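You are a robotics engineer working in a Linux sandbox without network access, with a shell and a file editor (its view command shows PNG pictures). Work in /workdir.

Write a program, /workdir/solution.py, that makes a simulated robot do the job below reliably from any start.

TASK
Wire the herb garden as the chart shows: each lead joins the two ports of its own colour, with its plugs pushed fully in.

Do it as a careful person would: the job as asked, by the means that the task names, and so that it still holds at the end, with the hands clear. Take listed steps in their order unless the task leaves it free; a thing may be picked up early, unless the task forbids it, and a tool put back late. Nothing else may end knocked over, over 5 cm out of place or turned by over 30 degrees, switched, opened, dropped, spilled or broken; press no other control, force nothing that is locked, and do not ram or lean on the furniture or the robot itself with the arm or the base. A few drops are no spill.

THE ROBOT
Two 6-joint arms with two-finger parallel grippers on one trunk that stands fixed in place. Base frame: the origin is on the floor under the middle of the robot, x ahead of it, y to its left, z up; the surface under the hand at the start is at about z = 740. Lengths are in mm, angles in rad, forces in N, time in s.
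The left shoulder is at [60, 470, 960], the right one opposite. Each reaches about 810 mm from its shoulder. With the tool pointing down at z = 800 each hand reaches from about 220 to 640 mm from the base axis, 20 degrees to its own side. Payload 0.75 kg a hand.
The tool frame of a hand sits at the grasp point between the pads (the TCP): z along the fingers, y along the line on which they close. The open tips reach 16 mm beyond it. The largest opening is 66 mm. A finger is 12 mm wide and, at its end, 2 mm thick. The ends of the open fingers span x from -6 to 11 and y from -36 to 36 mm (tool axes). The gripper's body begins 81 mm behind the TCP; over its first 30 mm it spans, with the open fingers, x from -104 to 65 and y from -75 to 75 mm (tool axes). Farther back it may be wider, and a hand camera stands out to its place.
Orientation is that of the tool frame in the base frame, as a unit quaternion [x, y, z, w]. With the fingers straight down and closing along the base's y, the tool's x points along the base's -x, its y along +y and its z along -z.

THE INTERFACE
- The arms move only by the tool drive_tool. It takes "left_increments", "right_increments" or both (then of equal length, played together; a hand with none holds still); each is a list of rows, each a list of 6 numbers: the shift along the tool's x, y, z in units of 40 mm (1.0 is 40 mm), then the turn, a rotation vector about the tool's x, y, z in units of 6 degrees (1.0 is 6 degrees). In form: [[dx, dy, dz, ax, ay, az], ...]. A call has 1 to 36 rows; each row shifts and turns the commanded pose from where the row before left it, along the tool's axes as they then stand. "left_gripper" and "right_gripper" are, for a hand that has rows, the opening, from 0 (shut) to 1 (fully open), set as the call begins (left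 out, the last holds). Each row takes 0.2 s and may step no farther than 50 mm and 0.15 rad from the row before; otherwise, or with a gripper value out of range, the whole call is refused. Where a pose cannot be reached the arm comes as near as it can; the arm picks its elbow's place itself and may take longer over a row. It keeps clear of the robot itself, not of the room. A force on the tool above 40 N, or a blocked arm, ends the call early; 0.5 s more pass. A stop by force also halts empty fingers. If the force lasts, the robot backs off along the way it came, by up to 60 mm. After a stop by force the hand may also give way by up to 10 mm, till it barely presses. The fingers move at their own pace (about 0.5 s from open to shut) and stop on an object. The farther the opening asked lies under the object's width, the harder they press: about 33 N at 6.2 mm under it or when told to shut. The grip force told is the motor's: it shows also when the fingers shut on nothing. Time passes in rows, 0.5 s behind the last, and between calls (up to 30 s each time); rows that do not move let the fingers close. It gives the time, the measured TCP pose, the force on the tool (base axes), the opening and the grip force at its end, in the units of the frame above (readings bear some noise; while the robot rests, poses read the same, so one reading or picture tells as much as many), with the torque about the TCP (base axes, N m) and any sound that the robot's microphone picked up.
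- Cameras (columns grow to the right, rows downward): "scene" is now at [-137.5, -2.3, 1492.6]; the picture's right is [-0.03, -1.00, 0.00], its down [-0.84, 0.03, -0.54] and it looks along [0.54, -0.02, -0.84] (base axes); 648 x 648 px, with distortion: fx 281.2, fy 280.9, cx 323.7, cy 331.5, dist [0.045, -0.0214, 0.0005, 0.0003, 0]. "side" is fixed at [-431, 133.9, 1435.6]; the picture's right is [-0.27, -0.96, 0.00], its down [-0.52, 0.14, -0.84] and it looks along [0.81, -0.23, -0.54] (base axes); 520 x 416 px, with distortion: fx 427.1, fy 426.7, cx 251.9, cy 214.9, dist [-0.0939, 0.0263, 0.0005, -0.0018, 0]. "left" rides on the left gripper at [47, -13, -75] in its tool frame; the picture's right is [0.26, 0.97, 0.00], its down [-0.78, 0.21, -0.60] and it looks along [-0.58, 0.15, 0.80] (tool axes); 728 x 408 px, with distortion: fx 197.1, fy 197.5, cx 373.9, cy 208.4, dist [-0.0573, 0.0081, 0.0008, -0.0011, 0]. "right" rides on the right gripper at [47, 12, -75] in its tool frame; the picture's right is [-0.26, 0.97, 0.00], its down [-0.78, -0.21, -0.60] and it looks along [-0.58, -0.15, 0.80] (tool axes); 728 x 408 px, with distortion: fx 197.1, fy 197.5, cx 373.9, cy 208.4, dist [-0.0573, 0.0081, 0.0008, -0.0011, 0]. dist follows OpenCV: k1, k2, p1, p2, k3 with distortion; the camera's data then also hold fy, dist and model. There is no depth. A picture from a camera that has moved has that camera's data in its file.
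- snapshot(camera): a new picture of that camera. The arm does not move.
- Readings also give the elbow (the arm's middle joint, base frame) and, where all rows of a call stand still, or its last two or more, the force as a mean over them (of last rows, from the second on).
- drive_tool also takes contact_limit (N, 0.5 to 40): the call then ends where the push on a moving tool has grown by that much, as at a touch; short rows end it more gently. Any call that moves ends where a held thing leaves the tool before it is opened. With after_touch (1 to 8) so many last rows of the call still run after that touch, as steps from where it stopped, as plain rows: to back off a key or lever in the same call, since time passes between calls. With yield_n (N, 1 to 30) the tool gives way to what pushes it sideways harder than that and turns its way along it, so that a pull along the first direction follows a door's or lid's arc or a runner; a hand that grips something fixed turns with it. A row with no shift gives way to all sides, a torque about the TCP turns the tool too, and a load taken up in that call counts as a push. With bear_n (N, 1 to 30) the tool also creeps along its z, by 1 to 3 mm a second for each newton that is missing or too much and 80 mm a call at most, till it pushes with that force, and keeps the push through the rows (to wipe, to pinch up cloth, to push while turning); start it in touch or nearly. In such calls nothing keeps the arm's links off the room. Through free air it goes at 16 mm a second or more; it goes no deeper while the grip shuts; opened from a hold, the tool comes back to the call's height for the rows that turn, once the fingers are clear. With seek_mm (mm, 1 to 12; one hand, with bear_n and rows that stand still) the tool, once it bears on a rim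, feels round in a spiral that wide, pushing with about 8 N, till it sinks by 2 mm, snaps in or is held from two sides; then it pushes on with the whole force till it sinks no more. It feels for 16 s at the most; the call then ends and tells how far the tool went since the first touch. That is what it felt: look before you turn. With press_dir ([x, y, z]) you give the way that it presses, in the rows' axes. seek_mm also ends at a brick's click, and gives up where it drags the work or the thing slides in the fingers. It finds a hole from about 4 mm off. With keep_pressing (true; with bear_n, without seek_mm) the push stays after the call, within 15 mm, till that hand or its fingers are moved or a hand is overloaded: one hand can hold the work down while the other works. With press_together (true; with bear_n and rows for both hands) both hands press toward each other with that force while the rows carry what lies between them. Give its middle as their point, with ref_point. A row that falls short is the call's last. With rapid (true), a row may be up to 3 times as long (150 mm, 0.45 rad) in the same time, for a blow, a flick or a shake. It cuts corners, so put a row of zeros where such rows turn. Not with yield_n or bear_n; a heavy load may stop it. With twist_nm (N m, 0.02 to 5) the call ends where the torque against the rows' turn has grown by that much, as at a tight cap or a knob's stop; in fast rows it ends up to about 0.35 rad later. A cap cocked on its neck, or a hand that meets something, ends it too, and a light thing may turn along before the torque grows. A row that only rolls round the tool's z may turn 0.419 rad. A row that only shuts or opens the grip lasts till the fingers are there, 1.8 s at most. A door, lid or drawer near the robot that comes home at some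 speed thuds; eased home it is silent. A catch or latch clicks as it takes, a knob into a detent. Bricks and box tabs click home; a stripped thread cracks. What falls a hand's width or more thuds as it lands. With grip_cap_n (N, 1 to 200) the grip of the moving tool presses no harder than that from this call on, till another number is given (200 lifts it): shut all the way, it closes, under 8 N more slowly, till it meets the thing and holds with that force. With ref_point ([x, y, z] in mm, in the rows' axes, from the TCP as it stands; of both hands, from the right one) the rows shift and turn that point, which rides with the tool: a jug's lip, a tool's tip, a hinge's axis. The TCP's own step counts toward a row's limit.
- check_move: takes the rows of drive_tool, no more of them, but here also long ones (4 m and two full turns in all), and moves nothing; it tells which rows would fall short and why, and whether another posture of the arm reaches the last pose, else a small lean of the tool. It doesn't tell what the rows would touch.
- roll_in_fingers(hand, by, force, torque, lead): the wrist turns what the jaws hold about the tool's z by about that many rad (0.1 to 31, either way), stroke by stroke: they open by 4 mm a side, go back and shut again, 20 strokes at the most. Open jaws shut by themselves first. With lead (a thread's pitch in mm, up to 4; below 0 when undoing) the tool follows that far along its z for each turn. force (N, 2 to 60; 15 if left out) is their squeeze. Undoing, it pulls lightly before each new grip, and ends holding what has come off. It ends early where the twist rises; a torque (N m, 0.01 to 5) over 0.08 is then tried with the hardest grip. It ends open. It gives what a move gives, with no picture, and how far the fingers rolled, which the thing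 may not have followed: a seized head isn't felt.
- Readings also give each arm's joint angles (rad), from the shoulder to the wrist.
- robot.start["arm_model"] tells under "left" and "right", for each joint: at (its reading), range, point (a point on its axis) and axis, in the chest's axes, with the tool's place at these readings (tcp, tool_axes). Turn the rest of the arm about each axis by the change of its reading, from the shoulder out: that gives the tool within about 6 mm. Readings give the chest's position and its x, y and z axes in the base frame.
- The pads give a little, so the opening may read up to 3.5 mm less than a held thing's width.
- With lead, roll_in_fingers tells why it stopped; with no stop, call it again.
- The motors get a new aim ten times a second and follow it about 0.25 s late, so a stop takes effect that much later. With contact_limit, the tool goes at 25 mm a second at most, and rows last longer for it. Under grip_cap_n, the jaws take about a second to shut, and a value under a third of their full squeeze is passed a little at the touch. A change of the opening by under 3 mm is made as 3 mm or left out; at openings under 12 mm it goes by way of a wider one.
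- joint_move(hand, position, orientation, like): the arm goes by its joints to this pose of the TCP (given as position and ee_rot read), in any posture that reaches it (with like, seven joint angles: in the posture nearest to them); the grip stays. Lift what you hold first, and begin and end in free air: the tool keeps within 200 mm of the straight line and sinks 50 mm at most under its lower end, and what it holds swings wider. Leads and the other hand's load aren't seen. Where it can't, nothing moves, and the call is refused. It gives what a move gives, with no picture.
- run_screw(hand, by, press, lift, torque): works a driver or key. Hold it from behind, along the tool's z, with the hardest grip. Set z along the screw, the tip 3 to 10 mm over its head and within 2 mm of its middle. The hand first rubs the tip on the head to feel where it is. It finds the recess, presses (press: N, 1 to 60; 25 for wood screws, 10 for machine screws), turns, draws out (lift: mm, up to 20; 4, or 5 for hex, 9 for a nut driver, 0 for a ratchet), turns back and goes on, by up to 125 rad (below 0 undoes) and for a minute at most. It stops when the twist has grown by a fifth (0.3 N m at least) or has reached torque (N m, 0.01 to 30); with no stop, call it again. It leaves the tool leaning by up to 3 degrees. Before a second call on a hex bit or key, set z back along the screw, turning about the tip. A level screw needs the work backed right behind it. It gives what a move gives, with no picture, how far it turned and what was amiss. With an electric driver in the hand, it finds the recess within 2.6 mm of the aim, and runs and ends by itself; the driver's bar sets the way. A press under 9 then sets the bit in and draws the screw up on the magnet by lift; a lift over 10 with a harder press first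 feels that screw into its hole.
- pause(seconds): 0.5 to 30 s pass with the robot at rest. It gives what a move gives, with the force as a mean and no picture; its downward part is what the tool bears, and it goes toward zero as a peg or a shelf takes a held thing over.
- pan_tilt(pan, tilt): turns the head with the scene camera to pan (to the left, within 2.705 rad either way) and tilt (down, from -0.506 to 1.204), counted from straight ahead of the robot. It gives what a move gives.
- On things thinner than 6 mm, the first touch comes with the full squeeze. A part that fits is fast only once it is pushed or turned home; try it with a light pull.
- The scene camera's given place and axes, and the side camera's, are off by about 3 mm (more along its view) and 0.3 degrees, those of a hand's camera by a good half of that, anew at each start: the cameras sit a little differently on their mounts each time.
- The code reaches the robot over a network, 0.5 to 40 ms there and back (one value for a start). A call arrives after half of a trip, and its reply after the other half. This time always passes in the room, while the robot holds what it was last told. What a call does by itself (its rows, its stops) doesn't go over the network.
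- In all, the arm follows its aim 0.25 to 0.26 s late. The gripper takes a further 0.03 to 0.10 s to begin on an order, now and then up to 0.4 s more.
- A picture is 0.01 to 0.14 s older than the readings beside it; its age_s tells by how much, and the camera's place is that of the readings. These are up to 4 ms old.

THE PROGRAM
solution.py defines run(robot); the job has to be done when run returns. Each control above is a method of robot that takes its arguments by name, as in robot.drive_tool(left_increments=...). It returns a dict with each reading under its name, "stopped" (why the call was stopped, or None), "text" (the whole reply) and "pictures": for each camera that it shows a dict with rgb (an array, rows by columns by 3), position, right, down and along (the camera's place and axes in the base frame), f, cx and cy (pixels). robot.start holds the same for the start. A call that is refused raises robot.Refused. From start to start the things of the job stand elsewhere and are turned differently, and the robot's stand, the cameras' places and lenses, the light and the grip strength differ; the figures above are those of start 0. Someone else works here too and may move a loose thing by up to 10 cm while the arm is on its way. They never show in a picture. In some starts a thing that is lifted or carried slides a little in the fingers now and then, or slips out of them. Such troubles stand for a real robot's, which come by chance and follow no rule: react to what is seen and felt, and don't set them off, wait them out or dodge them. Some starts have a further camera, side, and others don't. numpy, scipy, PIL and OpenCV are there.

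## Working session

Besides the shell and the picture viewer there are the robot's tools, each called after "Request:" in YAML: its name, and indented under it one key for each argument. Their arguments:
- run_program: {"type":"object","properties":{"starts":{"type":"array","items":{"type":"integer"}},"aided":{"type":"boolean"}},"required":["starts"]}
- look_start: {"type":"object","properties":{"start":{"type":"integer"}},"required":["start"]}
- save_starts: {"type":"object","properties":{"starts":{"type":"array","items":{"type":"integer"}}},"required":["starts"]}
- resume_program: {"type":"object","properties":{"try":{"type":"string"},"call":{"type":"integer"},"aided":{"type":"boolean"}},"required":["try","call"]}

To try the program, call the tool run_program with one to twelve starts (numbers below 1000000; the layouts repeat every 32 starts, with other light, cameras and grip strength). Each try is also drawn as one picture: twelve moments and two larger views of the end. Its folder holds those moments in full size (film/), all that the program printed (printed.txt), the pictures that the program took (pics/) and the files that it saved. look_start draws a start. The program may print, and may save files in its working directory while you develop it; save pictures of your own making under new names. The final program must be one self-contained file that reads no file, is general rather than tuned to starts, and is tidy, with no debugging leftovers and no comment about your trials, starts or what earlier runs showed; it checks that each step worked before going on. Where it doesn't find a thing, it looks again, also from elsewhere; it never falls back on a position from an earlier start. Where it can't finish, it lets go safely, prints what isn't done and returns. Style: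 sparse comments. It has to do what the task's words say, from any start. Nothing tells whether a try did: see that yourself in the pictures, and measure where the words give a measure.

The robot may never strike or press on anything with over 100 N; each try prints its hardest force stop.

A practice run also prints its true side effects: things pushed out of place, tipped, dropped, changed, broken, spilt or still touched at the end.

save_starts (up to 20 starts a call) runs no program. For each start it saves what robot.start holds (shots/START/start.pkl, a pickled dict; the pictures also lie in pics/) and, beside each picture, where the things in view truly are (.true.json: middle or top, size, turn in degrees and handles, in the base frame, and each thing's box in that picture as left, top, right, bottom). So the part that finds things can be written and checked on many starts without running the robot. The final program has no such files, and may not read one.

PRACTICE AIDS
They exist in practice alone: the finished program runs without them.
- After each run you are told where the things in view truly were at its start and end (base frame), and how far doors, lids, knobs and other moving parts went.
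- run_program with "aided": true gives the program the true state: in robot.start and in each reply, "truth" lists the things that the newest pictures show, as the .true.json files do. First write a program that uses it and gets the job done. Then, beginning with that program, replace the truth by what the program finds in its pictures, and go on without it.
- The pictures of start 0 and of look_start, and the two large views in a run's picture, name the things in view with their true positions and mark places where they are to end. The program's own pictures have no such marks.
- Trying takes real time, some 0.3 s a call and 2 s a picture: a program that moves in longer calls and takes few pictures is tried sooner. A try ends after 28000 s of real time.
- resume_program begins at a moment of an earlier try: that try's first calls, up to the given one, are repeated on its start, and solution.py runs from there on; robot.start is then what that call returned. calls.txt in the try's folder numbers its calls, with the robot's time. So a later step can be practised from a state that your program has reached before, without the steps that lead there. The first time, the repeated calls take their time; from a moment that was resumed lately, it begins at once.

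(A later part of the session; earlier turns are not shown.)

```bash
cd /workdir/src; wc -l *.py mk; cat head.py; cat vis.py
```

```text
    22 a1.py
     8 a10.py
    27 a11.py
     9 a12.py
     8 a13.py
    16 a14.py
    16 a15.py
     8 a2.py
    16 a3.py
    13 a4.py
    36 a5.py
    13 a6.py
    20 a7.py
    23 a8.py
    35 a9.py
   206 arm.py
   197 arm_019.py
   197 arm_020.py
   206 arm_021.py
     7 build.py
    26 d1.py
    17 d10.py
    17 d11.py
    15 d12.py
    17 d13.py
     8 d2.py
    11 d3.py
    32 d4.py
    16 d5.py
    39 d6.py
    36 d7.py
    30 d8.py
    21 d9.py
    25 dbg.py
     9 env.py
    11 f1.py
    52 head.py
    48 head_019.py
    52 head_020.py
    52 head_021.py
   600 job.py
   424 job_017.py
   534 job_019.py
   565 job_020.py
   602 job_021.py
    10 logs.py
    16 p1.py
     6 p2.py
     7 p3.py
    21 p4.py
    21 p5.py
    17 p6.py
   279 plan.py
   209 plan_017.py
   229 plan_019.py
   230 plan_020.py
   240 plan_021.py
    11 q1.py
     9 q2.py
    11 q3.py
    10 s1.py
    16 sc.py
    11 sub.py
    18 t1.py
    15 t10.py
    13 t11.py
    21 t12.py
     7 t2.py
    17 t3.py
    21 t4.py
    22 t5.py
     8 t6.py
    16 t7.py
    36 t8.py
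    19 t9.py
    14 v.py
   446 vis.py
   375 vis_017.py
   422 vis_019.py
   428 vis_020.py
   446 vis_021.py
    28 x1.py
    21 x2.py
     1 mk
  8089 total
"""Wires the herb garden: each lead goes between the two ports of its own colour.

Lengths are in mm. The devices stand in a row along y with their ports facing the robot.
"""
import copy
import itertools
from dataclasses import dataclass, replace

import cv2
import numpy as np
from scipy import ndimage
from scipy.optimize import least_squares, linear_sum_assignment
from scipy.spatial.transform import Rotation

TABLE_Z = 740.0
PORT_Z = TABLE_Z + 42
RING_R = 10.4
BODY_R, BODY_HALF, PIN_LENGTH = 7.0, 14.0, 30.0
TIP = BODY_HALF + PIN_LENGTH
X, Y, Z = np.eye(3)
norm = np.linalg.norm


def unit(v):
    return v / norm(v, axis=-1, keepdims=True)


def turn(vector):
    return cv2.Rodrigues(np.asarray(vector, float))[0]


def turn_vector(R):
    return Rotation.from_matrix(R).as_rotvec()


def wrap(angle):
    return np.angle(np.exp(1j * angle))


def heading(yaw):
    return np.stack([np.cos(yaw), np.sin(yaw), 0 * yaw], -1)


def orient(yaw, tilt, roll=0.0):
    """Tool axes for a level plug pointing along yaw: the fingers lean by tilt toward
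    its pin and are rolled round it."""
    return turn(Z * yaw) @ turn(X * roll) @ turn(Y * (np.pi - tilt))


def grid(xs, ys, zs):
    return np.stack(np.broadcast_arrays(xs, ys, zs), -1).astype(float)


# ---------------------------------------------------------------- pictures

# Hue and its spread in degrees, for the rings round the ports.
HUE = {'red': (0, 14), 'orange': (25, 11), 'yellow': (51, 13), 'green': (130, 40), 'blue': (220, 35)}
# Log colour ratios (red/green + i green/blue) of the leads, relative to the wooden top.
TINT = {'red': 0.85 - 0.16j, 'orange': 0.40 + 0.44j, 'yellow': 0.02 + 0.72j,
        'green': -0.66 + 0.25j, 'blue': -0.48 - 0.82j}
WOOD = 0.13 + 0.27j


def tint(rgb):
    logs = np.log(rgb + 10)
    return logs[..., 0] - logs[..., 1] + 1j * (logs[..., 1] - logs[..., 2])


def chroma(rgb):
    r, g, b = np.moveaxis(rgb, -1, 0)
    return r - (g + b) / 2 + 0.866j * (g - b)


def hue_error(c, colour):
    return np.degrees(np.angle(c * np.exp(-1j * np.radians(HUE[colour][0])))) / HUE[colour][1]


def hue_score(rgb, colour):
    c = chroma(rgb) / (rgb.mean(-1) + 40)
    return (abs(c) * np.exp(-0.5 * hue_error(c, colour) ** 2)).astype(np.float32)


class View:
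    """A picture with its camera."""

    def __init__(self, picture, wood=WOOD):
        self.rgb = np.asarray(picture['rgb'], np.float32)
        self.f = np.array([picture['f'], picture.get('fy', picture['f'])], float)
        self.centre = np.array([picture['cx'], picture['cy']], float)
        self.dist = np.array(picture.get('dist', np.zeros(5)), float)
        self.p = np.array(picture['position'], float)
        axes = np.array([picture[k] for k in ('right', 'down', 'along')], float)
        self.R = Rotation.from_matrix(axes.T).as_matrix()
        self.wood, self.masks = wood, {}

    def in_frame(self, p, R):
        other = copy.copy(self)
        other.p, other.R = R.T @ (self.p - p), R.T @ self.R
        return other

    def turned(self, rotation, about):
        other = copy.copy(self)
        other.p, other.R = about + rotation @ (self.p - about), rotation @ self.R
        return other

    def project(self, points):
        P = (points - self.p) @ self.R
        depth = np.maximum(P[..., 2], 1e-3)
        x, y = P[..., 0] / depth, P[..., 1] / depth
        k1, k2, p1, p2, k3 = self.dist
        r2 = x * x + y * y
        gain = 1 + r2 * (k1 + r2 * (k2 + r2 * k3))
        uv = np.stack([x * gain + 2 * p1 * x * y + p2 * (r2 + 2 * x * x),
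                       y * gain + p1 * (r2 + 2 * y * y) + 2 * p2 * x * y], -1) * self.f + self.centre
        uv[r2 > 7] = -1e4
        return uv

    def rays(self, uv):
        K = np.array([[self.f[0], 0, self.centre[0]], [0, self.f[1], self.centre[1]], [0, 0, 1]])
        flat = cv2.undistortPointsIter(uv.reshape(-1, 1, 2), K, self.dist, None, None, (3, 40, 1e-7))
        return np.c_[flat.reshape(-1, 2), np.ones(len(uv))] @ self.R.T

    def sample(self, uv, image=None):
        image = self.rgb if image is None else image
        flat = uv.reshape(-1, 2).astype(np.float32)
        sheet = np.resize(flat, (len(flat) // 1024 + 1, 1024, 2))
        out = cv2.remap(image, sheet, None, cv2.INTER_LINEAR).reshape((-1,) + image.shape[2:])
        return out[:len(flat)].reshape(uv.shape[:-1] + image.shape[2:])

    def at(self, points, image=None):
        return self.sample(self.project(points), image)

    def balance(self, face):
        """Measures this camera's colour cast on the table in front of the devices."""
        rgb = self.at(grid(np.linspace(face - 230, face - 20, 40)[:, None],
                           np.linspace(-600, 500, 220), TABLE_Z))
        z = tint(rgb)
        z = z[(rgb.mean(-1) > 70) & (abs(z - WOOD) < 0.25)]
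        if len(z) > 100:
            self.wood, self.masks = np.median(z.real) + 1j * np.median(z.imag), {}
        return self.wood

    def mask(self, colour, strict=True):
        """How much each pixel looks like the lead of this colour, from 0 to 1."""
        low = 0.3 if colour != 'blue' else 0.5 if strict else 0.35
        if (colour, low) not in self.masks:
            u = (tint(self.rgb) - self.wood) / TINT[colour]
            spread = 0.33 if colour in ('orange', 'yellow') else 0.5
            self.masks[colour, low] = np.float32(np.clip((u.real - low) / (0.8 - low), 0, 1)
                                                 * np.clip(1.8 - 1.3 * abs(np.angle(u)) / spread, 0, 1))
        return self.masks[colour, low]

    def strand(self, colour):
        """Like mask, but it also shows a lead that is too thin to have its full colour."""
        u = (tint(self.rgb) - self.wood) / TINT[colour]
        low, spread = {'red': (0.14, 0.5), 'green': (0.12, 0.75), 'blue': (0.18, 0.5)}.get(colour, (0.22, 0.35))
        return np.float32(np.clip((u.real - low) / 0.08, 0, 1) * (abs(np.angle(u)) < spread))

    def foreign(self, colour):
        """Where leads of other colours are, without the thin fringes that colours have at their edges."""
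        others = np.max([self.mask(c) for c in TINT if c != colour], 0)
        return cv2.morphologyEx(np.maximum(others - self.mask(colour), 0), cv2.MORPH_OPEN, np.ones((3, 3)))


def find_skew(view):
    """The small turn of the camera that lines up the straight edges in its picture with the base's axes."""
    found = cv2.createLineSegmentDetector().detect(np.uint8(255 * (view.rgb.mean(-1) / 255) ** 0.7))[0]
    ends = np.reshape([] if found is None else found, (-1, 2, 2)).astype(float)
    leads = cv2.dilate(np.max([view.mask(c) for c in TINT], 0), np.ones((9, 9)))
    ends = ends[(norm(ends[:, 0] - ends[:, 1], axis=1) > 14) & (view.sample(ends.mean(1), leads) < 0.4)]
    if len(ends) < 20:
        return np.eye(3)
    length = norm(ends[:, 0] - ends[:, 1], axis=1)
    normals, best = unit(np.cross(view.rays(ends[:, 0]), view.rays(ends[:, 1]))), np.zeros(3)
    for span in (0.14, 0.02):
        g = np.linspace(-span, span, 21)
        turns = best + grid(g[:, None, None], g[:, None], g).reshape(-1, 3)
        misfit = abs(normals + np.cross(turns[:, None], normals)).min(-1) / np.maximum(0.004 + 0.25 / length, span / 15)
        best = turns[(np.exp(-misfit ** 2 / 2) @ np.sqrt(length) - turns ** 2 @ [800, 3000, 800]).argmax()]
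    note('      skew', np.degrees(best))  #D
    return turn(best)


def find_ports(view, names, xs, not_at=()):
    """A row of rings of these colours in a picture from above, as how sure and a list of (colour, place)."""
    ys, dz = np.arange(-760, 620, 2.0), np.arange(-20, 20.1, 2)
    offset = dz + 1j * dz[:, None]
    ring, outside = abs(abs(offset) - RING_R + 1) < 3, abs(abs(offset) - 18) < 2
    kernels = []
    for direction in 1j ** np.arange(4):
        sector = abs(np.angle(offset / direction)) <= np.pi / 4
        kernels.append(ring * sector / (ring * sector).sum() - outside * sector / (outside * sector).sum())
    table = np.median(view.at(grid(xs[:, None] - 100, ys[100:-100], TABLE_Z)))
    colours, strength = [], []
    for x in xs:
        strip = view.at(grid(x, ys, PORT_Z + dz[:, None]))
        sides = np.array([chroma(cv2.filter2D(strip, -1, k)[len(dz) // 2]) for k in kernels])
        mean = sides.mean(0)
        ground = cv2.filter2D(strip, -1, outside / outside.sum())[len(dz) // 2]
        white = np.exp(-(abs(tint(ground) - view.wood + WOOD) / 0.24) ** 4)
        black = np.exp(-(ground.mean(-1) / table / 0.6) ** 8)
        colours.append(mean)
        strength.append(np.maximum(white, black) * np.maximum((sides * np.exp(-1j * np.angle(mean))).real.min(0), 0))
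    colours, strength, best = np.array(colours), np.array(strength), (0, 0, [])
    for y in not_at:
        strength[:, abs(ys - y) < 32] = 0
    for i in range(2, len(xs) - 2):
        band = strength[i - 2:i + 3] * np.array([0.9, 0.97, 1, 0.97, 0.9])[:, None]
        row, peaks = band.max(0), []
        for _ in range(len(names) + 3):
            j = row.argmax()
            peaks.append((i - 2 + band[:, j].argmax(), j))
            row[abs(ys - ys[j]) < 32] = 0
        I, J = np.array(peaks).T
        fits = np.array([np.sqrt(strength[I, J]) * np.exp(-hue_error(colours[I, J], n) ** 2 / 8) for n in names])
        chosen = linear_sum_assignment(-fits)
        if fits[chosen].sum() > best[0]:
            face = np.median(xs[I[chosen[1]]])
            best = (fits[chosen].sum(), fits[chosen].min(),
                    [(n, np.array([face, y, PORT_Z])) for n, y in zip(names, ys[J[chosen[1]]])])
    note('ports', best[0], best[1])  #D
    return best[1:]


def fullness(view, mask, place):
    """How much it looks from afar as if a plug stood in this port, from 0 to 1."""
    points = place + grid(np.arange(-28, -13, 2.0)[:, None], np.arange(-10.5, 10.6, 1.5), 0)
    return np.convolve(view.at(points, mask).mean(0), np.ones(7) / 7, 'valid').max()


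def search_ring(view, guess, colour, reach):
    """Rough place of a ring of this colour near the guess, or None."""
    step = 0.75
    g, k = np.arange(-reach - 20, reach + 20.1, step), np.arange(-18, 18.1, step)
    points = guess + grid(0, g, g[:, None])
    score = np.minimum(hue_score(view.at(points), colour), 0.25)
    radius, best = np.hypot(k, k[:, None]), (0.05, None)
    for scale in (0.8, 0.87, 0.93, 1, 1.07, 1.15, 1.24):
        ring = abs(radius - RING_R * scale) < 1.4 * scale
        rest = (abs(radius - 15 * scale) < 1.5) | (radius < 7 * scale)
        match = cv2.filter2D(score, -1, ring / ring.sum() - rest / rest.sum())
        match[np.hypot(g, g[:, None]) > reach] = 0
        i = np.unravel_index(match.argmax(), match.shape)
        if match[i] > best[0]:
            best = match[i], view.p + (points[i] - view.p) / scale
    return best[1]


def fit_ring(view, centre, colour, depth=None):
    """Exact middle of a ring that may be partly hidden, or None."""
    angle = np.linspace(0, 2 * np.pi, 72, endpoint=False)
    spokes, r = grid(0, np.cos(angle), np.sin(angle)), np.arange(5.6, 15.3, 0.2)
    for _ in range(3):
        rgb = view.at(centre + spokes[:, None] * r[:, None])
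        ground = (rgb[:, :4].mean(1) + rgb[:, -4:].mean(1)) / 2
        paint = rgb[:, abs(r - RING_R) < 0.9].mean(1)
        u = (paint - ground)[:, None]
        share = ((rgb - ground[:, None]) * u).sum(-1) / ((u * u).sum(-1) + 1e-6)
        good = (hue_score(paint, colour) > 0.08) & (abs(np.c_[share[:, :4], share[:, -4:]]).max(1) < 0.3)
        share = np.clip(share - 0.25, 0, 0.5)
        width = share.sum(1) * 0.4
        good &= (width > 2.2) & (width < 5)
        if good.sum() < (36 if depth is None else 20):
            return None
        middle = (share * r).sum(1)[good] / share.sum(1)[good]
        rays = view.rays(view.project(centre + spokes[good] * middle[:, None]))

        def misfit(c):
            on_face = view.p + rays * (c[0] - view.p[0]) / rays[:, :1]
            return np.r_[norm(on_face - c, axis=1) - RING_R, 0 if depth is None else (c[0] - depth) / 8]

        centre = least_squares(misfit, centre, loss='soft_l1', f_scale=0.15).x
    note('      ring', centre, good.sum())  #D
    return centre


def plug_score(view, mask, centres, axes):
    """How well plugs with these body centres and pin directions explain the mask."""
    c, a = centres[..., None, None, :], axes[..., None, None, :]
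    across = unit(np.cross(a, view.p - c))

    def seen(along, side):
        return view.at(c + a * np.reshape(along, (-1, 1, 1)) + across * np.reshape(side, (-1, 1)), mask)

    body, both = [-11, -4, 4, 11], (-1, -2)
    return (seen(body, [-4.5, 0, 4.5]).mean(both) - 0.7 * seen(body, [-10.5, 10.5]).mean(both)
            + 0.3 * seen([-20, -26, -34], [0]).mean(both) - 0.4 * seen([-28, -36], [-7, 7]).mean(both)
            - 0.5 * seen([21, 27, 34], [-8, -4, 0, 4, 8]).max(-1).mean(-1))


def apart(found):
    """The best of each group of finds that lie close together, best first."""
    kept = []
    for find in sorted(found, key=lambda f: -f[0]):
        if all(norm(find[1] - other[1]) > 25 for other in kept):
            kept.append(find)
    return kept


def find_lying(view, mask, xs, ys, z, expected=0.0, trust=0.0):
    """Plugs that lie in this area, as (score, body centre, yaw), best first."""
    def best(c, span, yaws):
        g = np.linspace(-span, span, 7)
        centres = c + grid(g[:, None], g, 0).reshape(-1, 1, 3)
        score = plug_score(view, mask, centres, heading(yaws)) + trust * (np.cos(yaws - expected) - 1)
        i, j = np.unravel_index(score.argmax(), score.shape)
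        return score[i, j], centres[i, 0], yaws[j]

    places = grid(xs[:, None], ys, z)
    blobs = ndimage.gaussian_filter(view.at(places, mask), 5 / (xs[1] - xs[0]))
    found = []
    while len(found) < 14 and blobs.max() > 0.15:
        c = places[np.unravel_index(blobs.argmax(), blobs.shape)]
        blobs[norm(places - c, axis=-1) < 18] = 0
        _, c, yaw = best(c, 9, np.arange(24) * np.pi / 12)
        found += [best(c, 4.5, yaw + flip + np.linspace(-0.24, 0.24, 7)) for flip in (0, np.pi)]
    return apart(found)


def outline(eye, c, a, n=16):
    """The silhouette of a plug's body seen from eye, as four runs of points."""
    t = (eye - c) @ a
    out = eye - c - t * a
    e = unit(out)
    f = np.cross(a, e)
    graze = np.arccos(min(BODY_R / norm(out), 0.999))
    u = (np.arange(n) + 0.5) / n
    near, far = graze * (2 * u - 1), -graze - u * (2 * np.pi - 2 * graze)
    runs = [(-graze + 0 * u, 2 * u - 1), (far if t > BODY_HALF else near, 1 + 0 * u),
            (graze + 0 * u, 1 - 2 * u), ((far if t < -BODY_HALF else near)[::-1], -1 + 0 * u)]
    return np.array([c + np.outer(along, a) * BODY_HALF
                     + BODY_R * (np.outer(np.cos(angle), e) + np.outer(np.sin(angle), f))
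                     for angle, along in runs])


def contour(view, c, a):
    """The silhouette's points, their pixels and the outward normals there."""
    points = outline(view.p, c, a)
    uv = view.project(points)
    normals = unit(np.gradient(uv, axis=1)[..., ::-1] * [1, -1]).reshape(-1, 2)
    uv = uv.reshape(-1, 2)
    return points.reshape(-1, 3), uv, normals * np.sign(((uv - uv.mean(0)) * normals).sum(1))[:, None]


def find_edges(view, mask, uv, normals, reach):
    """Where the mask ends along each normal, and how sharply."""
    t = np.arange(-reach - 3, reach + 3.01, 0.25)
    lines = uv[:, None] + normals[:, None] * t[:, None]
    total = np.cumsum(view.sample(lines, mask), 1)
    drop = (2 * total[:, 12:-12] - total[:, :-24] - total[:, 24:]) / 12
    rows, j = np.arange(len(uv)), (drop - 0.02 * abs(t[12:-12])).argmax(1)
    rgb = view.sample(lines)[rows[:, None], j[:, None] + 12 + np.arange(-10, 11)]
    rgb = rgb - rgb[:, -1:]
    share = np.clip((rgb * rgb[:, :1]).sum(-1) / ((rgb[:, :1] ** 2).sum(-1) + 1e-6), 0, 1)
    return uv + normals * (t[j + 12] + (share.sum(1) - 10.5) * 0.25)[:, None], drop[rows, j]


def fit_body(view, colour, shape, spread, visible=None, reaches=(6, 4, 2, 2), wary=True):
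    """Fits shape(x) -> (centre, axis) to the body's edges; gives these and the share that fits.

    If wary, edges next to other leads are left out.
    """
    x, mask = np.zeros(len(spread)), view.mask(colour)
    hidden = cv2.dilate(view.foreign(colour), np.ones((5, 5))) * wary
    for reach in reaches:
        c, a = shape(x)
        points, uv, normals = contour(view, c, a)
        edges, sharp = find_edges(view, mask, uv, normals, reach)
        good = (sharp > 0.4) & (view.sample(edges, hidden) < 0.6)
        if visible:
            good &= visible(points - c, a)
        if good.sum() < 14:
            return None

        def misfit(v):
            model = view.project(outline(view.p, *shape(v))).reshape(-1, 2)
            off = ((model - edges) * normals).sum(1)[good]
            return np.r_[off / (1 + (off / 0.6) ** 2) ** 0.25, v / spread]

        fit = least_squares(misfit, x)
        x = fit.x
    return *shape(x), (abs(fit.fun[:good.sum()]) < 0.57).sum() / len(good)


def fit_lying(view, colour, centre, yaw):
    """Body centre and axis of a plug that lies about here, or None."""
    def shape(x):
        return centre + x[:3], unit(heading(yaw + x[3] / 30) + Z * x[4] / 30)

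    for wary in (True, False):
        fit = fit_body(view, colour, shape, np.array([99, 99, 4, 99, 6]), wary=wary)
        note('      lying fit', wary, fit)  #D
        if fit and fit[2] > 0.33:
            return fit[:2]
    return None


def held_axis(pitch):
    return np.stack([-np.cos(pitch), 0 * pitch, np.sin(pitch)], -1)


def find_pitch(view, rear, expected):
    """Turns a held plug round its rear end till its front rim, and then its pin's end, lie on edges."""
    logs = np.log(cv2.GaussianBlur(view.rgb, (0, 0), 0.6) + 10)
    features = 3 * logs - 2 * logs.mean(-1, keepdims=True)
    angle = np.linspace(-1.2, 1.2, 11)[:, None]

    def edge(uv):
        normals = 1.25 * unit(np.gradient(uv, axis=0)[:, ::-1] * [1, -1])
        step = view.sample(uv + normals, features) - view.sample(uv - normals, features)
        return np.tanh(2 * norm(step, axis=-1)).mean()

    def scores(pitch):
        a = held_axis(pitch)
        c = rear + BODY_HALF * a
        up = unit(np.cross(a, np.cross(view.p - c, a)))
        arc = np.cos(angle) * up + np.sin(angle) * np.cross(a, up)
        rim, end, inner = (view.project(c + along * a + r * arc) for along, r in
                           ((BODY_HALF, BODY_R), (TIP, 2.2), (TIP, 1.3)))
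        way = unit(view.project(c[None] + TIP * a)[0] - view.project(c[None])[0])
        showing = np.clip(((end[5] - rim[5]) @ way - 1) / 3, 0, 1)
        return edge(rim), showing * (edge(end) - 0.3 * edge(inner + 3 * way) - 0.3)

    pitches = expected + np.radians(np.arange(-24, 24.1, 0.5))
    rim, pin = np.array([scores(pitch) for pitch in pitches]).T
    off = np.degrees(pitches - expected)
    off -= off[(rim - 0.1 * np.log1p((off / 5) ** 2)).argmax()]
    return pitches[(rim + pin - 0.15 * np.log1p((off / 2) ** 2) - 9 * (abs(off) > 4.1)).argmax()]


def fit_held(view, colour, centre, pitch):
    """The plug between the fingers, in tool axes: body centre and pitch; or None."""
    g = np.arange(-12, 12.1, 1.5)
    centres = centre + grid(g[:, None, None], np.arange(-2, 2.1, 1)[:, None], g).reshape(-1, 1, 3)
    pitches = pitch + np.radians(np.arange(-24, 25, 6))
    score = plug_score(view, view.mask(colour) + view.foreign(colour) / 2, centres, held_axis(pitches))
    score -= 0.012 * norm(centres - centre, axis=-1) + 0.6 * abs(pitches - pitch)
    i, j = np.unravel_index(score.argmax(), score.shape)

    def shape(x):
        return centres[i, 0] + x[:3], held_axis(pitches[j] + x[3] / 30)

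    def visible(points, a):
        along, side = points @ a, points[:, 1] * np.sign(view.p[1])
        return ~((side > 2) & (along > -11)) & ~((along < -13) & (abs(side) < 4.5))

    fit = fit_body(view, colour, shape, np.array([8, 2, 4, 2]), visible)
    note('      held fit', score.max(), fit)  #D
    if fit is None or fit[2] < 0.22 or (abs(fit[0] - [2, 0, 14]) > [19, 6, 15]).any():
        return None
    rear = fit[0] - BODY_HALF * fit[1]
    pitch = find_pitch(view, rear, pitch)
    return rear + BODY_HALF * held_axis(pitch), pitch


def lead_across(view, colour, centre, pitch):
    """Whether another lead runs over a held plug at the fingers; all in tool axes."""
    a = held_axis(pitch)
    across = unit(np.cross(a, view.p - centre))
    points = centre + np.arange(2, 17.0)[:, None, None] * a + np.arange(-7, 7.1, 0.5)[:, None] * across
    note('      across', (view.at(points, view.foreign(colour)) > 0.3).mean())  #D
    return (view.at(points, view.foreign(colour)) > 0.3).mean() > 0.1


def find_arch(view, colour, mouth):
    """The middle of a ring of which only the upper half shows, or None."""
    angle, score = np.linspace(-0.2, np.pi + 0.2, 30), hue_score(view.rgb, colour)
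    arch, upward = grid(0, np.cos(angle), np.sin(angle)), unit(np.cross(mouth - view.p, Y))
    for span in (12, 1.2):
        g = np.linspace(-span, span, 25)[:, None]
        mouths = (mouth + g * Y + g[:, None] * upward).reshape(-1, 1, 3)
        match = sum(weight * view.at(mouths + arch * (RING_R + r), score).mean(1)
                    for r, weight in ((-2.5, -0.5), (-0.9, 0.5), (0.9, 0.5), (2.5, -0.5)))
        mouth = mouths[match.argmax(), 0]
    note('      arch', match.max(), mouth)  #D
    return mouth if match.max() > 0.06 else None


def fit_seated(view, colour, mouth):
    """The gap between the face and the body of a plug in this port, or None if there is none."""
    mask, ray = view.mask(colour) + view.foreign(colour) / 2, unit(mouth - view.p)

    def placed(gap, yaw, pitch, farther=0.0, y=0.0):
        a = unit(np.array([1, yaw / 30, pitch / 30]))
        return mouth + farther * ray + y * Y - (BODY_HALF + gap) * a, a

    def contrast(guess):
        _, uv, normals = contour(view, *placed(*guess))
        return (view.sample(uv - 1.5 * normals, mask) - view.sample(uv + 1.5 * normals, mask)).mean()

    guess = max(itertools.product(np.arange(0, 27, 1.5), (0, -2, 2, -4, 4), (0, -2, 2)), key=contrast)
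    fit = fit_body(view, colour, lambda x: placed(*(np.r_[guess, 0, 0] + x)), np.array([10, 5, 1.5, 3, 0.7]),
                   reaches=(2, 1.5, 1.5))
    note('      seated', guess, contrast(guess), fit)  #D
    if contrast(guess) < 0.3 or fit is None or fit[2] < 0.3:
        return None
    across = np.cross(ray, Y)
    return (mouth - fit[0]) @ across / (fit[1] @ across) - BODY_HALF
```

```bash
cd /workdir/src; cat arm.py; cat plan.py
```

```text
# ---------------------------------------------------------------- arms

JOINT_LOW = np.array([-2.9, -1.7, 0.45, -2.9, -1.7, -2.9])
JOINT_HIGH = np.array([2.9, 1.19, 3.0, 2.9, 2.1, 2.9])
COMPLIANCE = np.array([5.2, 3.6, 3.0, 10, 5, 10]) * 1e-6  # rad per N mm
FULL_OPENING = 66.0


class Arm:
    """One arm, with its kinematics and the pose that it was last told.

    skew turns the hand's axes as they are read into the true ones.
    """

    def __init__(self, robot, name):
        self.robot, self.name = robot, name
        model = robot.start['arm_model'][name]
        points = np.array(model['point'])
        upper, fore, hand = points[3] - points[1], points[5] - points[3], model['tcp'] - points[5]
        self.shoulder = robot.start['chest position'] + points[1]
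        self.links = norm(upper), norm(fore), norm(hand)
        self.crank = model['at'][3] - np.arccos(unit(upper) @ unit(fore))
        mirror = np.sign(model['axis'][0][2])
        self.signs = np.array([mirror, 1, 1, mirror, 1, mirror])
        self.sense, self.learnt = np.zeros(6), np.zeros((2, 6))
        self.skew, self.snapped = np.eye(3), False
        self.read(robot.start)
        self.aim = self.p, self.R

    def fk(self, q):
        waist = turn(Z * q[0])
        fore = waist @ turn(Y * (q[1] + q[2]))
        R = fore @ turn(Z * q[3]) @ turn(Y * q[4]) @ turn(Z * q[5])
        upper = waist @ turn(Y * (q[1] + self.crank))
        return self.shoulder + np.c_[upper[:, 2], fore[:, 2], R[:, 2]] @ self.links, self.skew @ R

    def ik(self, p, R, near=None):
        """Joint angles for a pose. Of the wrist's two postures: the one nearer to near, or the less twisted."""
        (upper, fore, hand), R = self.links, self.skew.T @ R
        w = p - hand * R[:, 2] - self.shoulder
        bend = np.arccos(np.clip((w @ w - upper ** 2 - fore ** 2) / (2 * upper * fore), -1, 1))
        lean = (np.arctan2(np.hypot(w[0], w[1]), w[2])
                - np.arctan2(fore * np.sin(bend), upper + fore * np.cos(bend)))
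        waist = np.arctan2(w[1], w[0])
        M = (turn(Z * waist) @ turn(Y * (lean + bend))).T @ R
        q = np.array([waist, lean - self.crank, bend + self.crank, np.arctan2(M[1, 2], M[0, 2]),
                      np.arccos(np.clip(M[2, 2], -1, 1)), np.arctan2(M[2, 1], -M[2, 0])])
        flipped = np.r_[q[:3], wrap(q[3] + np.pi), -q[4], wrap(q[5] + np.pi)]
        return flipped if (abs(q[3]) > 2 if near is None else norm(flipped - near) < norm(q - near)) else q

    def read(self, reply):
        self.p = np.array(reply[self.name + '_position'], float)
        self.R = self.skew @ Rotation.from_quat(reply[self.name + '_ee_rot']).as_matrix()
        self.q = self.ik(self.p, self.R, self.signs * np.delete(reply[self.name + '_joint angles'], 2))
        self.force = np.array(reply[self.name + '_force'], float)
        self.opening = reply[self.name + '_opening']
        self.snapped |= 'snap' in str(reply.get('heard'))
        self.reply = reply  #D

    def correct(self, rotation):
        self.skew, self.R = rotation @ self.skew, rotation @ self.R

    def jacobian(self, q, point):
        """How a point, given in tool axes, moves with each joint."""
        places = [p + R @ point for p, R in map(self.fk, q + 1e-4 * np.eye(7, 6))]
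        return (np.array(places[:6]) - places[6]).T / 1e-4

    def lead(self, q):
        """How far each joint's aim must lie from q to make up for its sag and friction."""
        fore = np.sin(q[1] + q[2])
        hand = self.fk(q)[1][:, 2] @ heading(q[0])
        weight = 0.6 * np.sin(q[1] + self.crank) + 0.4 * fore + 0.15 * hand
        sag = np.array([0, -3 - 29.5 * weight, -0.5 - 6.3 * fore, 0, 1 - 4 * hand, 0])
        friction = np.array([3.5, 12 + 11.5 * weight, 7.5, 4, 4.5, 3])
        back, forth = self.learnt
        return (sag + self.sense * friction) / 1e3 + (forth + back + self.sense * (forth - back)) / 2

    def send(self, poses, still=0, opening=None):
        """Commands these poses in turn. False if the move was cut short."""
        rows = []
        for p, R in poses:
            (p0, R0), R = self.aim, self.skew.T @ R
            spin = turn_vector(R0.T @ R)
            n = int(max(norm(p - p0) / 48, norm(spin) / 0.145)) + 1
            for k in range(n):
                shift = (R0 @ turn(spin * k / n)).T @ (p - p0) / n
                rows.append([*(shift / 40), *(np.degrees(spin / n) / 6)])
            self.aim = p, R
        rows += [[0.0] * 6] * still
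        options = {} if opening is None else {self.name + '_gripper': opening / FULL_OPENING}
        for i in range(0, len(rows), 36):
            reply = self.robot.drive_tool(**{self.name + '_increments': rows[i:i + 36]}, **options)
            self.read(reply)
            if reply['stopped'] or 'out of reach' in reply['text']:
                note('   CUT', self.name, reply['stopped'], [l for l in reply['text'].split('\n') if 'reach' in l])  #D
                self.settle(self.q)
                return False
        return True

    def follow(self, path, loads=0.0, learn=False, **options):
        """Follows joint positions. With learn, what the big joints fall short by corrects later leads."""
        before, run, poses = self.q, np.zeros(6), []
        for q, load in zip(path, np.broadcast_to(loads, (len(path), 6))):
            sense = np.where(abs(q - before) > 3e-4, np.sign(q - before), self.sense)
            run = run * (sense == self.sense) + abs(q - before)
            before, self.sense = q, sense
            poses.append(self.fk(q + self.lead(q) + load))
        if not self.send(poses, **options):
            return False
        if learn:
            for joint in np.flatnonzero(run[:3] > 0.012):
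                short = np.clip(path[-1][joint] - self.q[joint], -0.012, 0.012)
                self.learnt[int(self.sense[joint] > 0), joint] += 0.3 * short
            note('        track', self.p - self.fk(path[-1])[0], self.learnt[:, :3].ravel() * 1e3, self.force)  #D
        return True

    def through(self, poses):
        path = [self.q]
        for p, R in poses:
            path.append(self.ik(p, R, path[-1]))
        return path[1:]

    def line(self, p, R, step=20.0, learn=True, **options):
        spin = turn_vector(R @ self.R.T)
        n = int(max(norm(p - self.p) / step, norm(spin) / 0.1)) + 1
        poses = [(self.p + t * (p - self.p), turn(spin * t) @ self.R) for t in np.arange(1, n + 1) / n]
        return self.follow(self.through(poses), learn=learn, **options)

    def travel(self, p, R, near=None, **options):
        """A long move: the wrist joints turn evenly while the hand keeps to the straight line."""
        goal = self.ik(p, R, near)
        n = int(max(norm(p - self.p) / 38, abs(goal - self.q).max() / 0.09)) + 1
        path = []
        for t in np.arange(1, n + 1) / n:
            q, place = self.q + t * (goal - self.q), self.p + t * (p - self.p)
            for _ in range(4):
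                J = self.jacobian(q, np.zeros(3))[:, :3]
                q[:3] += np.linalg.solve(J.T @ J + 900 * np.eye(3), J.T @ (place - self.fk(q)[0]))
                q[:3] = np.clip(q[:3], np.minimum(JOINT_LOW, goal)[:3], np.maximum(JOINT_HIGH, goal)[:3])
            path.append(q)
        return self.follow(path, **options)

    def strain(self, p, R, near=None):
        """Zero for an easy posture, more near the limits, infinite out of reach or with the wrist wound up."""
        q = self.ik(p, R, near)
        wrist, yaw = p - self.links[2] * R[:, 2] - self.shoulder, q[0] - q[3] - q[5]
        if (q < JOINT_LOW).any() or (q > JOINT_HIGH).any() or np.hypot(*wrist[:2]) < 100 or abs(yaw) > 2.9:
            return np.inf
        return 30 * max(q[1] - 1.05, 0) + 40 * max(0.35 - abs(q[4]), 0)

    def extension(self, p, R):
        return norm(p - self.links[2] * R[:, 2] - self.shoulder)

    def reaches(self, p, R):
        p0, R0 = self.aim
        row = [*(R0.T @ (p - p0) / 40), *(np.degrees(turn_vector(R0.T @ self.skew.T @ R)) / 6)]
        return 'short' not in self.robot.check_move(**{self.name + '_increments': [row]})['text']

    def at_ease(self, q, lift=0.0):
        self.sense = np.array([0, -lift, 0, 0, 0, 0])
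        return self.fk(q + self.lead(q))

    def relax(self, lift=0.0):
        """Takes the load off whatever the hand presses on; lift takes the shoulder's friction off it too."""
        self.send([self.at_ease(self.q, lift)])

    def settle(self, q):
        """Goes by the joints to a posture, which gives the arm a known aim again."""
        p, R = self.at_ease(q)
        p, R = self.aim = p, self.skew.T @ R
        try:
            self.read(self.robot.joint_move(hand=self.name, position=p.tolist(),
                                            like=np.insert(self.signs * q, 2, 0).tolist(),
                                            orientation=Rotation.from_matrix(R).as_quat().tolist()))
        except self.robot.Refused as refusal:
            note('   REFUSED', refusal)  #D
            self.aim = self.p, self.skew.T @ self.R

    def grip(self, opening):
        self.send([], still=2, opening=opening)

    def touch_down(self, p, R, up, depth):
        """Goes to p and on against up, till the hand rests on something."""
        lag = None
        for drop in np.arange(0, depth + 1, 3.0):
            if not self.line(p - up * drop, R, 3, learn=False):
                break
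            short = (self.p - p) @ up + drop
            note('        down', drop, short, self.force)  #D
            lag = np.clip(short, -1, 1) if lag is None else lag
            if short - lag > 2.8 or self.force @ up > 15:
                break
        self.relax(0.5)

    def push(self, pivot, R, advance, force, gentle, leans):
        """Goes on from where the hand is, bearing force along x on the pivot and leaning round it.

        While the arm stretches, its friction adds to the force that is read, so it bears no more than gentle then.
        """
        point = self.R.T @ (pivot - self.p)
        path = self.through((pivot + advance * k / len(leans) - turn(lean) @ R @ point, turn(lean) @ R)
                            for k, lean in enumerate(leans, 1))
        drawing_in = np.diff([q[2] for q in [self.q] + path]) > 0.004
        forces = np.where(drawing_in, force, min(force, gentle))
        return self.follow(path, np.outer(forces, COMPLIANCE * self.jacobian(self.q, point)[0]))

# ---------------------------------------------------------------- planning

TRAVEL_Z = TABLE_Z + 88
CLEAR_OF_FACE = 125.0
PLATFORM_X, PLATFORM_Z = 170.0, 845.0
MARGIN = 5.0
PAD_X, FINGER_END = 5.0, 20.0
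GRIP_AT = -7.0  # along the plug from its body's middle, so that the fingertips keep off the face
NEAR_FACE = 95.0
SPARE_LEAD = 290.0  # by which a lead is longer than the way between its ports
SPARE_TABLE = 240.0  # beyond the ends of the row
TILTS = np.radians([30, 25, 37])


@dataclass(eq=False)
class Port:
    """The inner ports are the controller's; side is the way along y from there to the lead's outer port."""
    colour: str
    place: np.ndarray
    inner: bool = False
    side: float = 0.0
    span: float = 0.0
    filled: bool = False
    home: bool = False
    snapped: bool = False
    firm: bool = False
    pushes: int = 0
    entry: 'Entry' = None
    visits: int = 0


@dataclass(eq=False)
class Plug:
    colour: str
    centre: np.ndarray
    yaw: float
    dip: float = 0.0
    port: Port = None
    partner: 'Plug' = None


@dataclass
class Held:
    """A plug between the fingers, in tool axes."""
    centre: np.ndarray
    pitch: float

    @property
    def tip(self):
        return self.centre + TIP * held_axis(self.pitch)

    def pose(self, mouth, roll):
        """The hand's pose that puts the tip at the mouth, pointing along x."""
        R = orient(0, self.pitch, roll)
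        return mouth - R @ self.tip, R


def usual_hold(tilt, along=GRIP_AT):
    return Held([PAD_X, 0, FINGER_END - 4.5] - along * held_axis(tilt), tilt)


@dataclass
class Grasp:
    """With a flip of half a turn the pin points back toward the wrist."""
    arm: Arm
    tilt: float
    roll: float
    along: float = GRIP_AT
    side: float = 0.0
    opening: float = 25.0
    flip: float = 0.0

    def pose(self, centre, yaw):
        """The hand round a lying plug, with a fingertip on the table."""
        R = orient(yaw + self.flip, self.tilt, self.roll)
        tips = grid(np.array([[-4], [11]]), np.array([-1, 1]) * (self.opening / 2 + 1), FINGER_END)
        depth = ((tips @ R[2]).min() + BODY_R - PAD_X * R[2, 0]) / R[2, 2]
        return centre + self.along * heading(yaw) - R @ [PAD_X, self.side * np.cos(self.flip), depth], R

    def up(self, yaw):
        return turn(Z * (yaw + self.flip)) @ turn(X * self.roll) @ Z


@dataclass
class Entry:
    """A hand and its posture for pushing a plug into a port."""
    cost: float
    arm: Arm
    tilt: float
    roll: float


def slack(plug, place):
    """How much nearer to its lead's loose other end a plug comes when it is taken to this place."""
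    other = plug.partner.centre
    return np.maximum(norm(plug.centre - other) - norm(place - other, axis=-1), 0)


def hand_hull(opening):
    """Points on the outside of the fingers, the gripper's body, its cameras and the wrist."""
    points = [(x, side * (opening / 2 + 2 + 33 * min(k, 1)), FINGER_END - 55 * k)
              for k in np.arange(0, 1.6, 0.125) for side in (-1, 1) for x in (-5 - 5 * k, 11 + 4 * k)]
    for box in (((-20, 20), (-75, 75), (-81, -111)), ((30, 65), (-30, 30), (-62, -100)),
                ((-104,), (-25, 25), (-88, -140)), ((-45, 45), (-45, 45), (-220,))):
        points += itertools.product(*box)
    return np.array(points)


class Planner:
    """Chooses hands and postures, with places as the scene camera sees them."""

    def __init__(self, arms, ports):
        self.arms, self.ports = arms, ports
        self.face = ports[0].place[0]
        self.entries = {}
        self.arrange()

    def arrange(self):
        ys = [port.place[1] for port in self.ports]
        for colour in TINT:
            pair = sorted((p for p in self.ports if p.colour == colour), key=lambda p: abs(p.place[1] - np.median(ys)))
            outward = pair[1].place[1] - pair[0].place[1]
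            for port in pair:
                port.inner, port.side, port.span = port is pair[0], np.sign(outward), abs(outward)
        self.middle = np.median([port.place[1] for port in self.ports if port.inner])
        self.ends = min(ys) - SPARE_TABLE, max(ys) + SPARE_TABLE
        self.entries.clear()

    def drawn_out(self, port):
        """The y of a straight lead's outer plug when the inner one lies before the controller."""
        return np.clip(port.place[1] + port.side * SPARE_LEAD, *self.ends)

    def room(self, P, ports):
        """How far these points keep from plugs in those ports."""
        offsets = [P - port.place for port in ports]
        return min((norm(d - np.clip(d[:, :1], -40, 0) * X, axis=1).min() - BODY_R for d in offsets), default=99)

    def clearance(self, p, R, opening):
        P = p + hand_hull(opening) @ R.T
        ahead, height = self.face - P[:, 0], P[:, 2] - TABLE_Z
        gaps = [np.maximum(ahead, height - 65), np.maximum(ahead + 8, height - 165), ahead + 25,
                np.maximum(P[:, 0] - PLATFORM_X, P[:, 2] - PLATFORM_Z)]
        return min(np.min(gaps), self.room(P, [port for port in self.ports if port.filled]))

    def entry(self, arm, port, tilt):
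        neighbours = [p for p in self.ports if p.filled and 0 < norm(p.place - port.place) < 70]
        key = arm, port, round(tilt, 3), *neighbours
        if key not in self.entries:
            best = Entry(np.inf, arm, tilt, 0.0)
            for roll in np.radians([0, 6, -6, 12, -12, 18, -18, 24, -24, 30, -30]):
                p, R = usual_hold(tilt).pose(port.place, roll)
                home = p + X * PIN_LENGTH
                near = arm.ik(p, R)
                cost = (max(arm.strain(q, R, near) for q in (p - X * 30, home + X * 12, self.gate(p, R)[0]))
                        + 12 * abs(roll) + 40 * max(abs(roll) - 0.33, 0) + 20 * abs(tilt - TILTS[0])
                        + max(arm.extension(home, R) - 470, 0) ** 2 / 300
                        + 3 * max(4 - self.room(home + hand_hull(20) @ R.T, neighbours), 0))
                if cost < best.cost:
                    best = Entry(cost, arm, tilt, roll)
            self.entries[key] = best
        return self.entries[key]

    def ways_in(self, port):
        """The entries to a port that are nearly as good as the best, best first."""
        ways = sorted((self.entry(arm, port, tilt) for arm in self.arms for tilt in TILTS), key=lambda e: e.cost)
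        return [way for way in ways if way.cost < ways[0].cost + 16]

    def gate(self, p, R):
        """A pose from which p is reached in a straight line, and in which the hand may swing freely."""
        return np.array([min(p[0], self.face - CLEAR_OF_FACE), p[1], max(p[2], TRAVEL_Z)]), R

    def grasp_cost(self, grasp, centre, yaw):
        p, R = grasp.pose(centre, yaw)
        strain = grasp.arm.strain(p, R)
        if not np.isfinite(strain):
            return np.inf
        near = grasp.arm.ik(p, R)
        for q in (p + Y * 10 + X * 6, p - Y * 10 + X * 6, self.gate(p + 60 * grasp.up(yaw), R)[0]):
            if not np.isfinite(grasp.arm.strain(q, R, near)):
                return np.inf
        gap = self.clearance(p, R, grasp.opening)
        return (0.5 * strain + 22 * abs(grasp.roll) + 0.25 * max(MARGIN + 8 - gap, 0)
                + 100 * max(MARGIN - gap, 0))

    def direct(self, plug, port):
        """The cheapest way from the table straight into the port, as cost, grasp and entry; or None."""
        best, ways = (45, None, None), self.ways_in(port)
        for entry in ways:
            cost = entry.cost - ways[0].cost
            for roll in np.radians([0, 8, -8, 15, -15]) if cost < best[0] else []:
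                grasp = Grasp(entry.arm, entry.tilt, roll)
                total = cost + self.grasp_cost(grasp, plug.centre, plug.yaw)
                if total < best[0]:
                    best = total, grasp, entry
        return best if best[1] else None

    def any_grasp(self, plug, tried, goal=None):
        """The best grasp that will do for moving a plug on the table, unlike those tried if there is one."""
        best = 2000, None
        for arm, flip, tilt, roll in itertools.product(self.arms, (0, np.pi), np.radians([15, 0, 30, -15]),
                                                       np.radians([0, 10, -10, 18, -18, 26, -26, 34, -34])):
            grasp = Grasp(arm, tilt, roll, 0.0, opening=25.0 if abs(roll) < 0.4 else 22.0, flip=flip)
            cost = (25 * abs(tilt * roll) + 3 * abs(tilt - 0.3) + 3 * flip
                    + sum(15 + 15 * (abs(g.tilt - tilt) < 0.1) for g in tried if g.arm is arm and g.flip == flip))
            if cost < best[0]:
                cost += self.grasp_cost(grasp, plug.centre, plug.yaw)
            if cost < best[0] and goal:
                cost += min(self.grasp_cost(replace(grasp, roll=0.0), goal.centre, goal.yaw), 60)
            if cost < best[0]:
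                best = cost, grasp
        return best[1]

    def lanes(self):
        return np.arange(max(self.face - 190, PLATFORM_X + 90), self.face - 99, 6.0)

    def drawing_spots(self, view, plug, others):
        """Where a plug may be laid to draw its lead out, clear of other leads and plugs; best first."""
        port, xs = plug.port, self.lanes()
        ys = self.drawn_out(port) - port.side * np.arange(0, port.side * (self.drawn_out(port) - plug.centre[1]), 40)
        centres = grid(xs[:, None], ys, TABLE_Z + BODY_R).reshape(-1, 3)
        cost = abs(centres[:, 0] - self.face + 105 + port.span / 4) / 40 + abs(centres[:, 1] - ys[0]) / 8
        busy = np.max([view.strand(c) for c in TINT if c != plug.colour], 0)
        trail = grid(np.arange(-24, 25, 3)[:, None], port.side * np.arange(-130, 20, 5), -3).reshape(-1, 3)
        cost += 25 * np.mean(view.at(centres[:, None] + trail, busy) * np.exp(-(trail[:, 0] / 20) ** 2), 1)
        track = np.linspace(plug.centre - 100 * port.side * Y, centres, 50)
        for other in others:
            cost += 2 * np.exp(-(norm(track - other.centre, axis=-1).min(0) / 22) ** 2)
        return [Plug(plug.colour, centres[i], port.side * np.pi / 2) for i in np.argsort(cost)]

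    def free_spot(self, view, plug, grasp, avoid, close_by):
        """Where to lay a held plug so that it can be taken well for its port: a Plug, or None.

        A stiff lead that is pushed back toward its loose other end buckles and swings that end about.
        """
        port = plug.port
        centres = grid(self.lanes()[:, None], np.arange(*self.ends, 10.0), TABLE_Z + BODY_R).reshape(-1, 1, 3)
        yaws = np.radians(np.arange(-112.5, 113, 22.5))
        a = heading(yaws)
        busy = np.max([view.strand(c) * (0.5 if c == plug.colour else 1) for c in TINT], 0)
        cost = 0.0
        for along, side in itertools.product(range(-24, 49, 6), range(-24, 25, 6)):
            weight = 1.0 if abs(along) < 19 and abs(side) < 19 else 0.3 if abs(side) < 13 else 0.05
            cost = cost + weight * view.at(centres + along * a + side * np.cross(Z, a) - 3 * Z, busy)
        cost = 4 * cost + 1.5 * (1 - a @ heading(plug.yaw))
        cost += norm(centres - plug.centre, axis=-1) / (8 if close_by else 60)
        cost += np.maximum(centres[..., 0] - self.face + 140, 0) / 12 + norm(centres - port.place, axis=-1) / 100
        for place in avoid:
            cost[norm(centres[:, 0] - place, axis=-1) < 35] += 20
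        for end in (p for p in self.ports if p.colour == plug.colour and p.filled):
            length = max(norm(plug.centre - end.place), norm(port.place - end.place) + 170)
            cost[norm(centres[:, 0] - end.place, axis=-1) > length] = np.inf
        if plug.partner:
            cost += slack(plug, centres) / 25
        cost[:, abs(wrap(yaws + grasp.flip) - wrap(plug.yaw + grasp.flip)) > 2.2] = np.inf
        stranded = 6 if close_by or (plug.partner and plug.centre[0] > self.face - NEAR_FACE) else 45

        def within(arm, tilt, reach):
            wrist = centres - a * 210 * np.sin(tilt) + Z * 210 * np.cos(tilt)
            return norm(wrist - arm.shoulder, axis=-1) < reach

        cost[~within(grasp.arm, grasp.tilt * np.cos(grasp.flip), 590)] = np.inf
        beyond = ~np.any([within(way.arm, way.tilt, 575) for way in self.ways_in(port)], 0)
        cost += stranded * beyond
        level = replace(grasp, roll=0.0)
        best = np.inf, None
        for k in np.argsort(cost, axis=None)[:600]:
            i, j = np.unravel_index(k, cost.shape)
            if cost[i, j] >= best[0]:
                break
            spot = Plug(plug.colour, centres[i, 0], yaws[j])
            total = cost[i, j] + 0.3 * self.grasp_cost(level, spot.centre, spot.yaw)
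            if total < best[0] and not beyond[i, j]:
                onward = self.direct(spot, port)
                total += min(0.5 * onward[0], stranded) if onward else stranded
            if total < best[0]:
                best = total, spot
        note('   spot', best)  #D
        return best[1]
```

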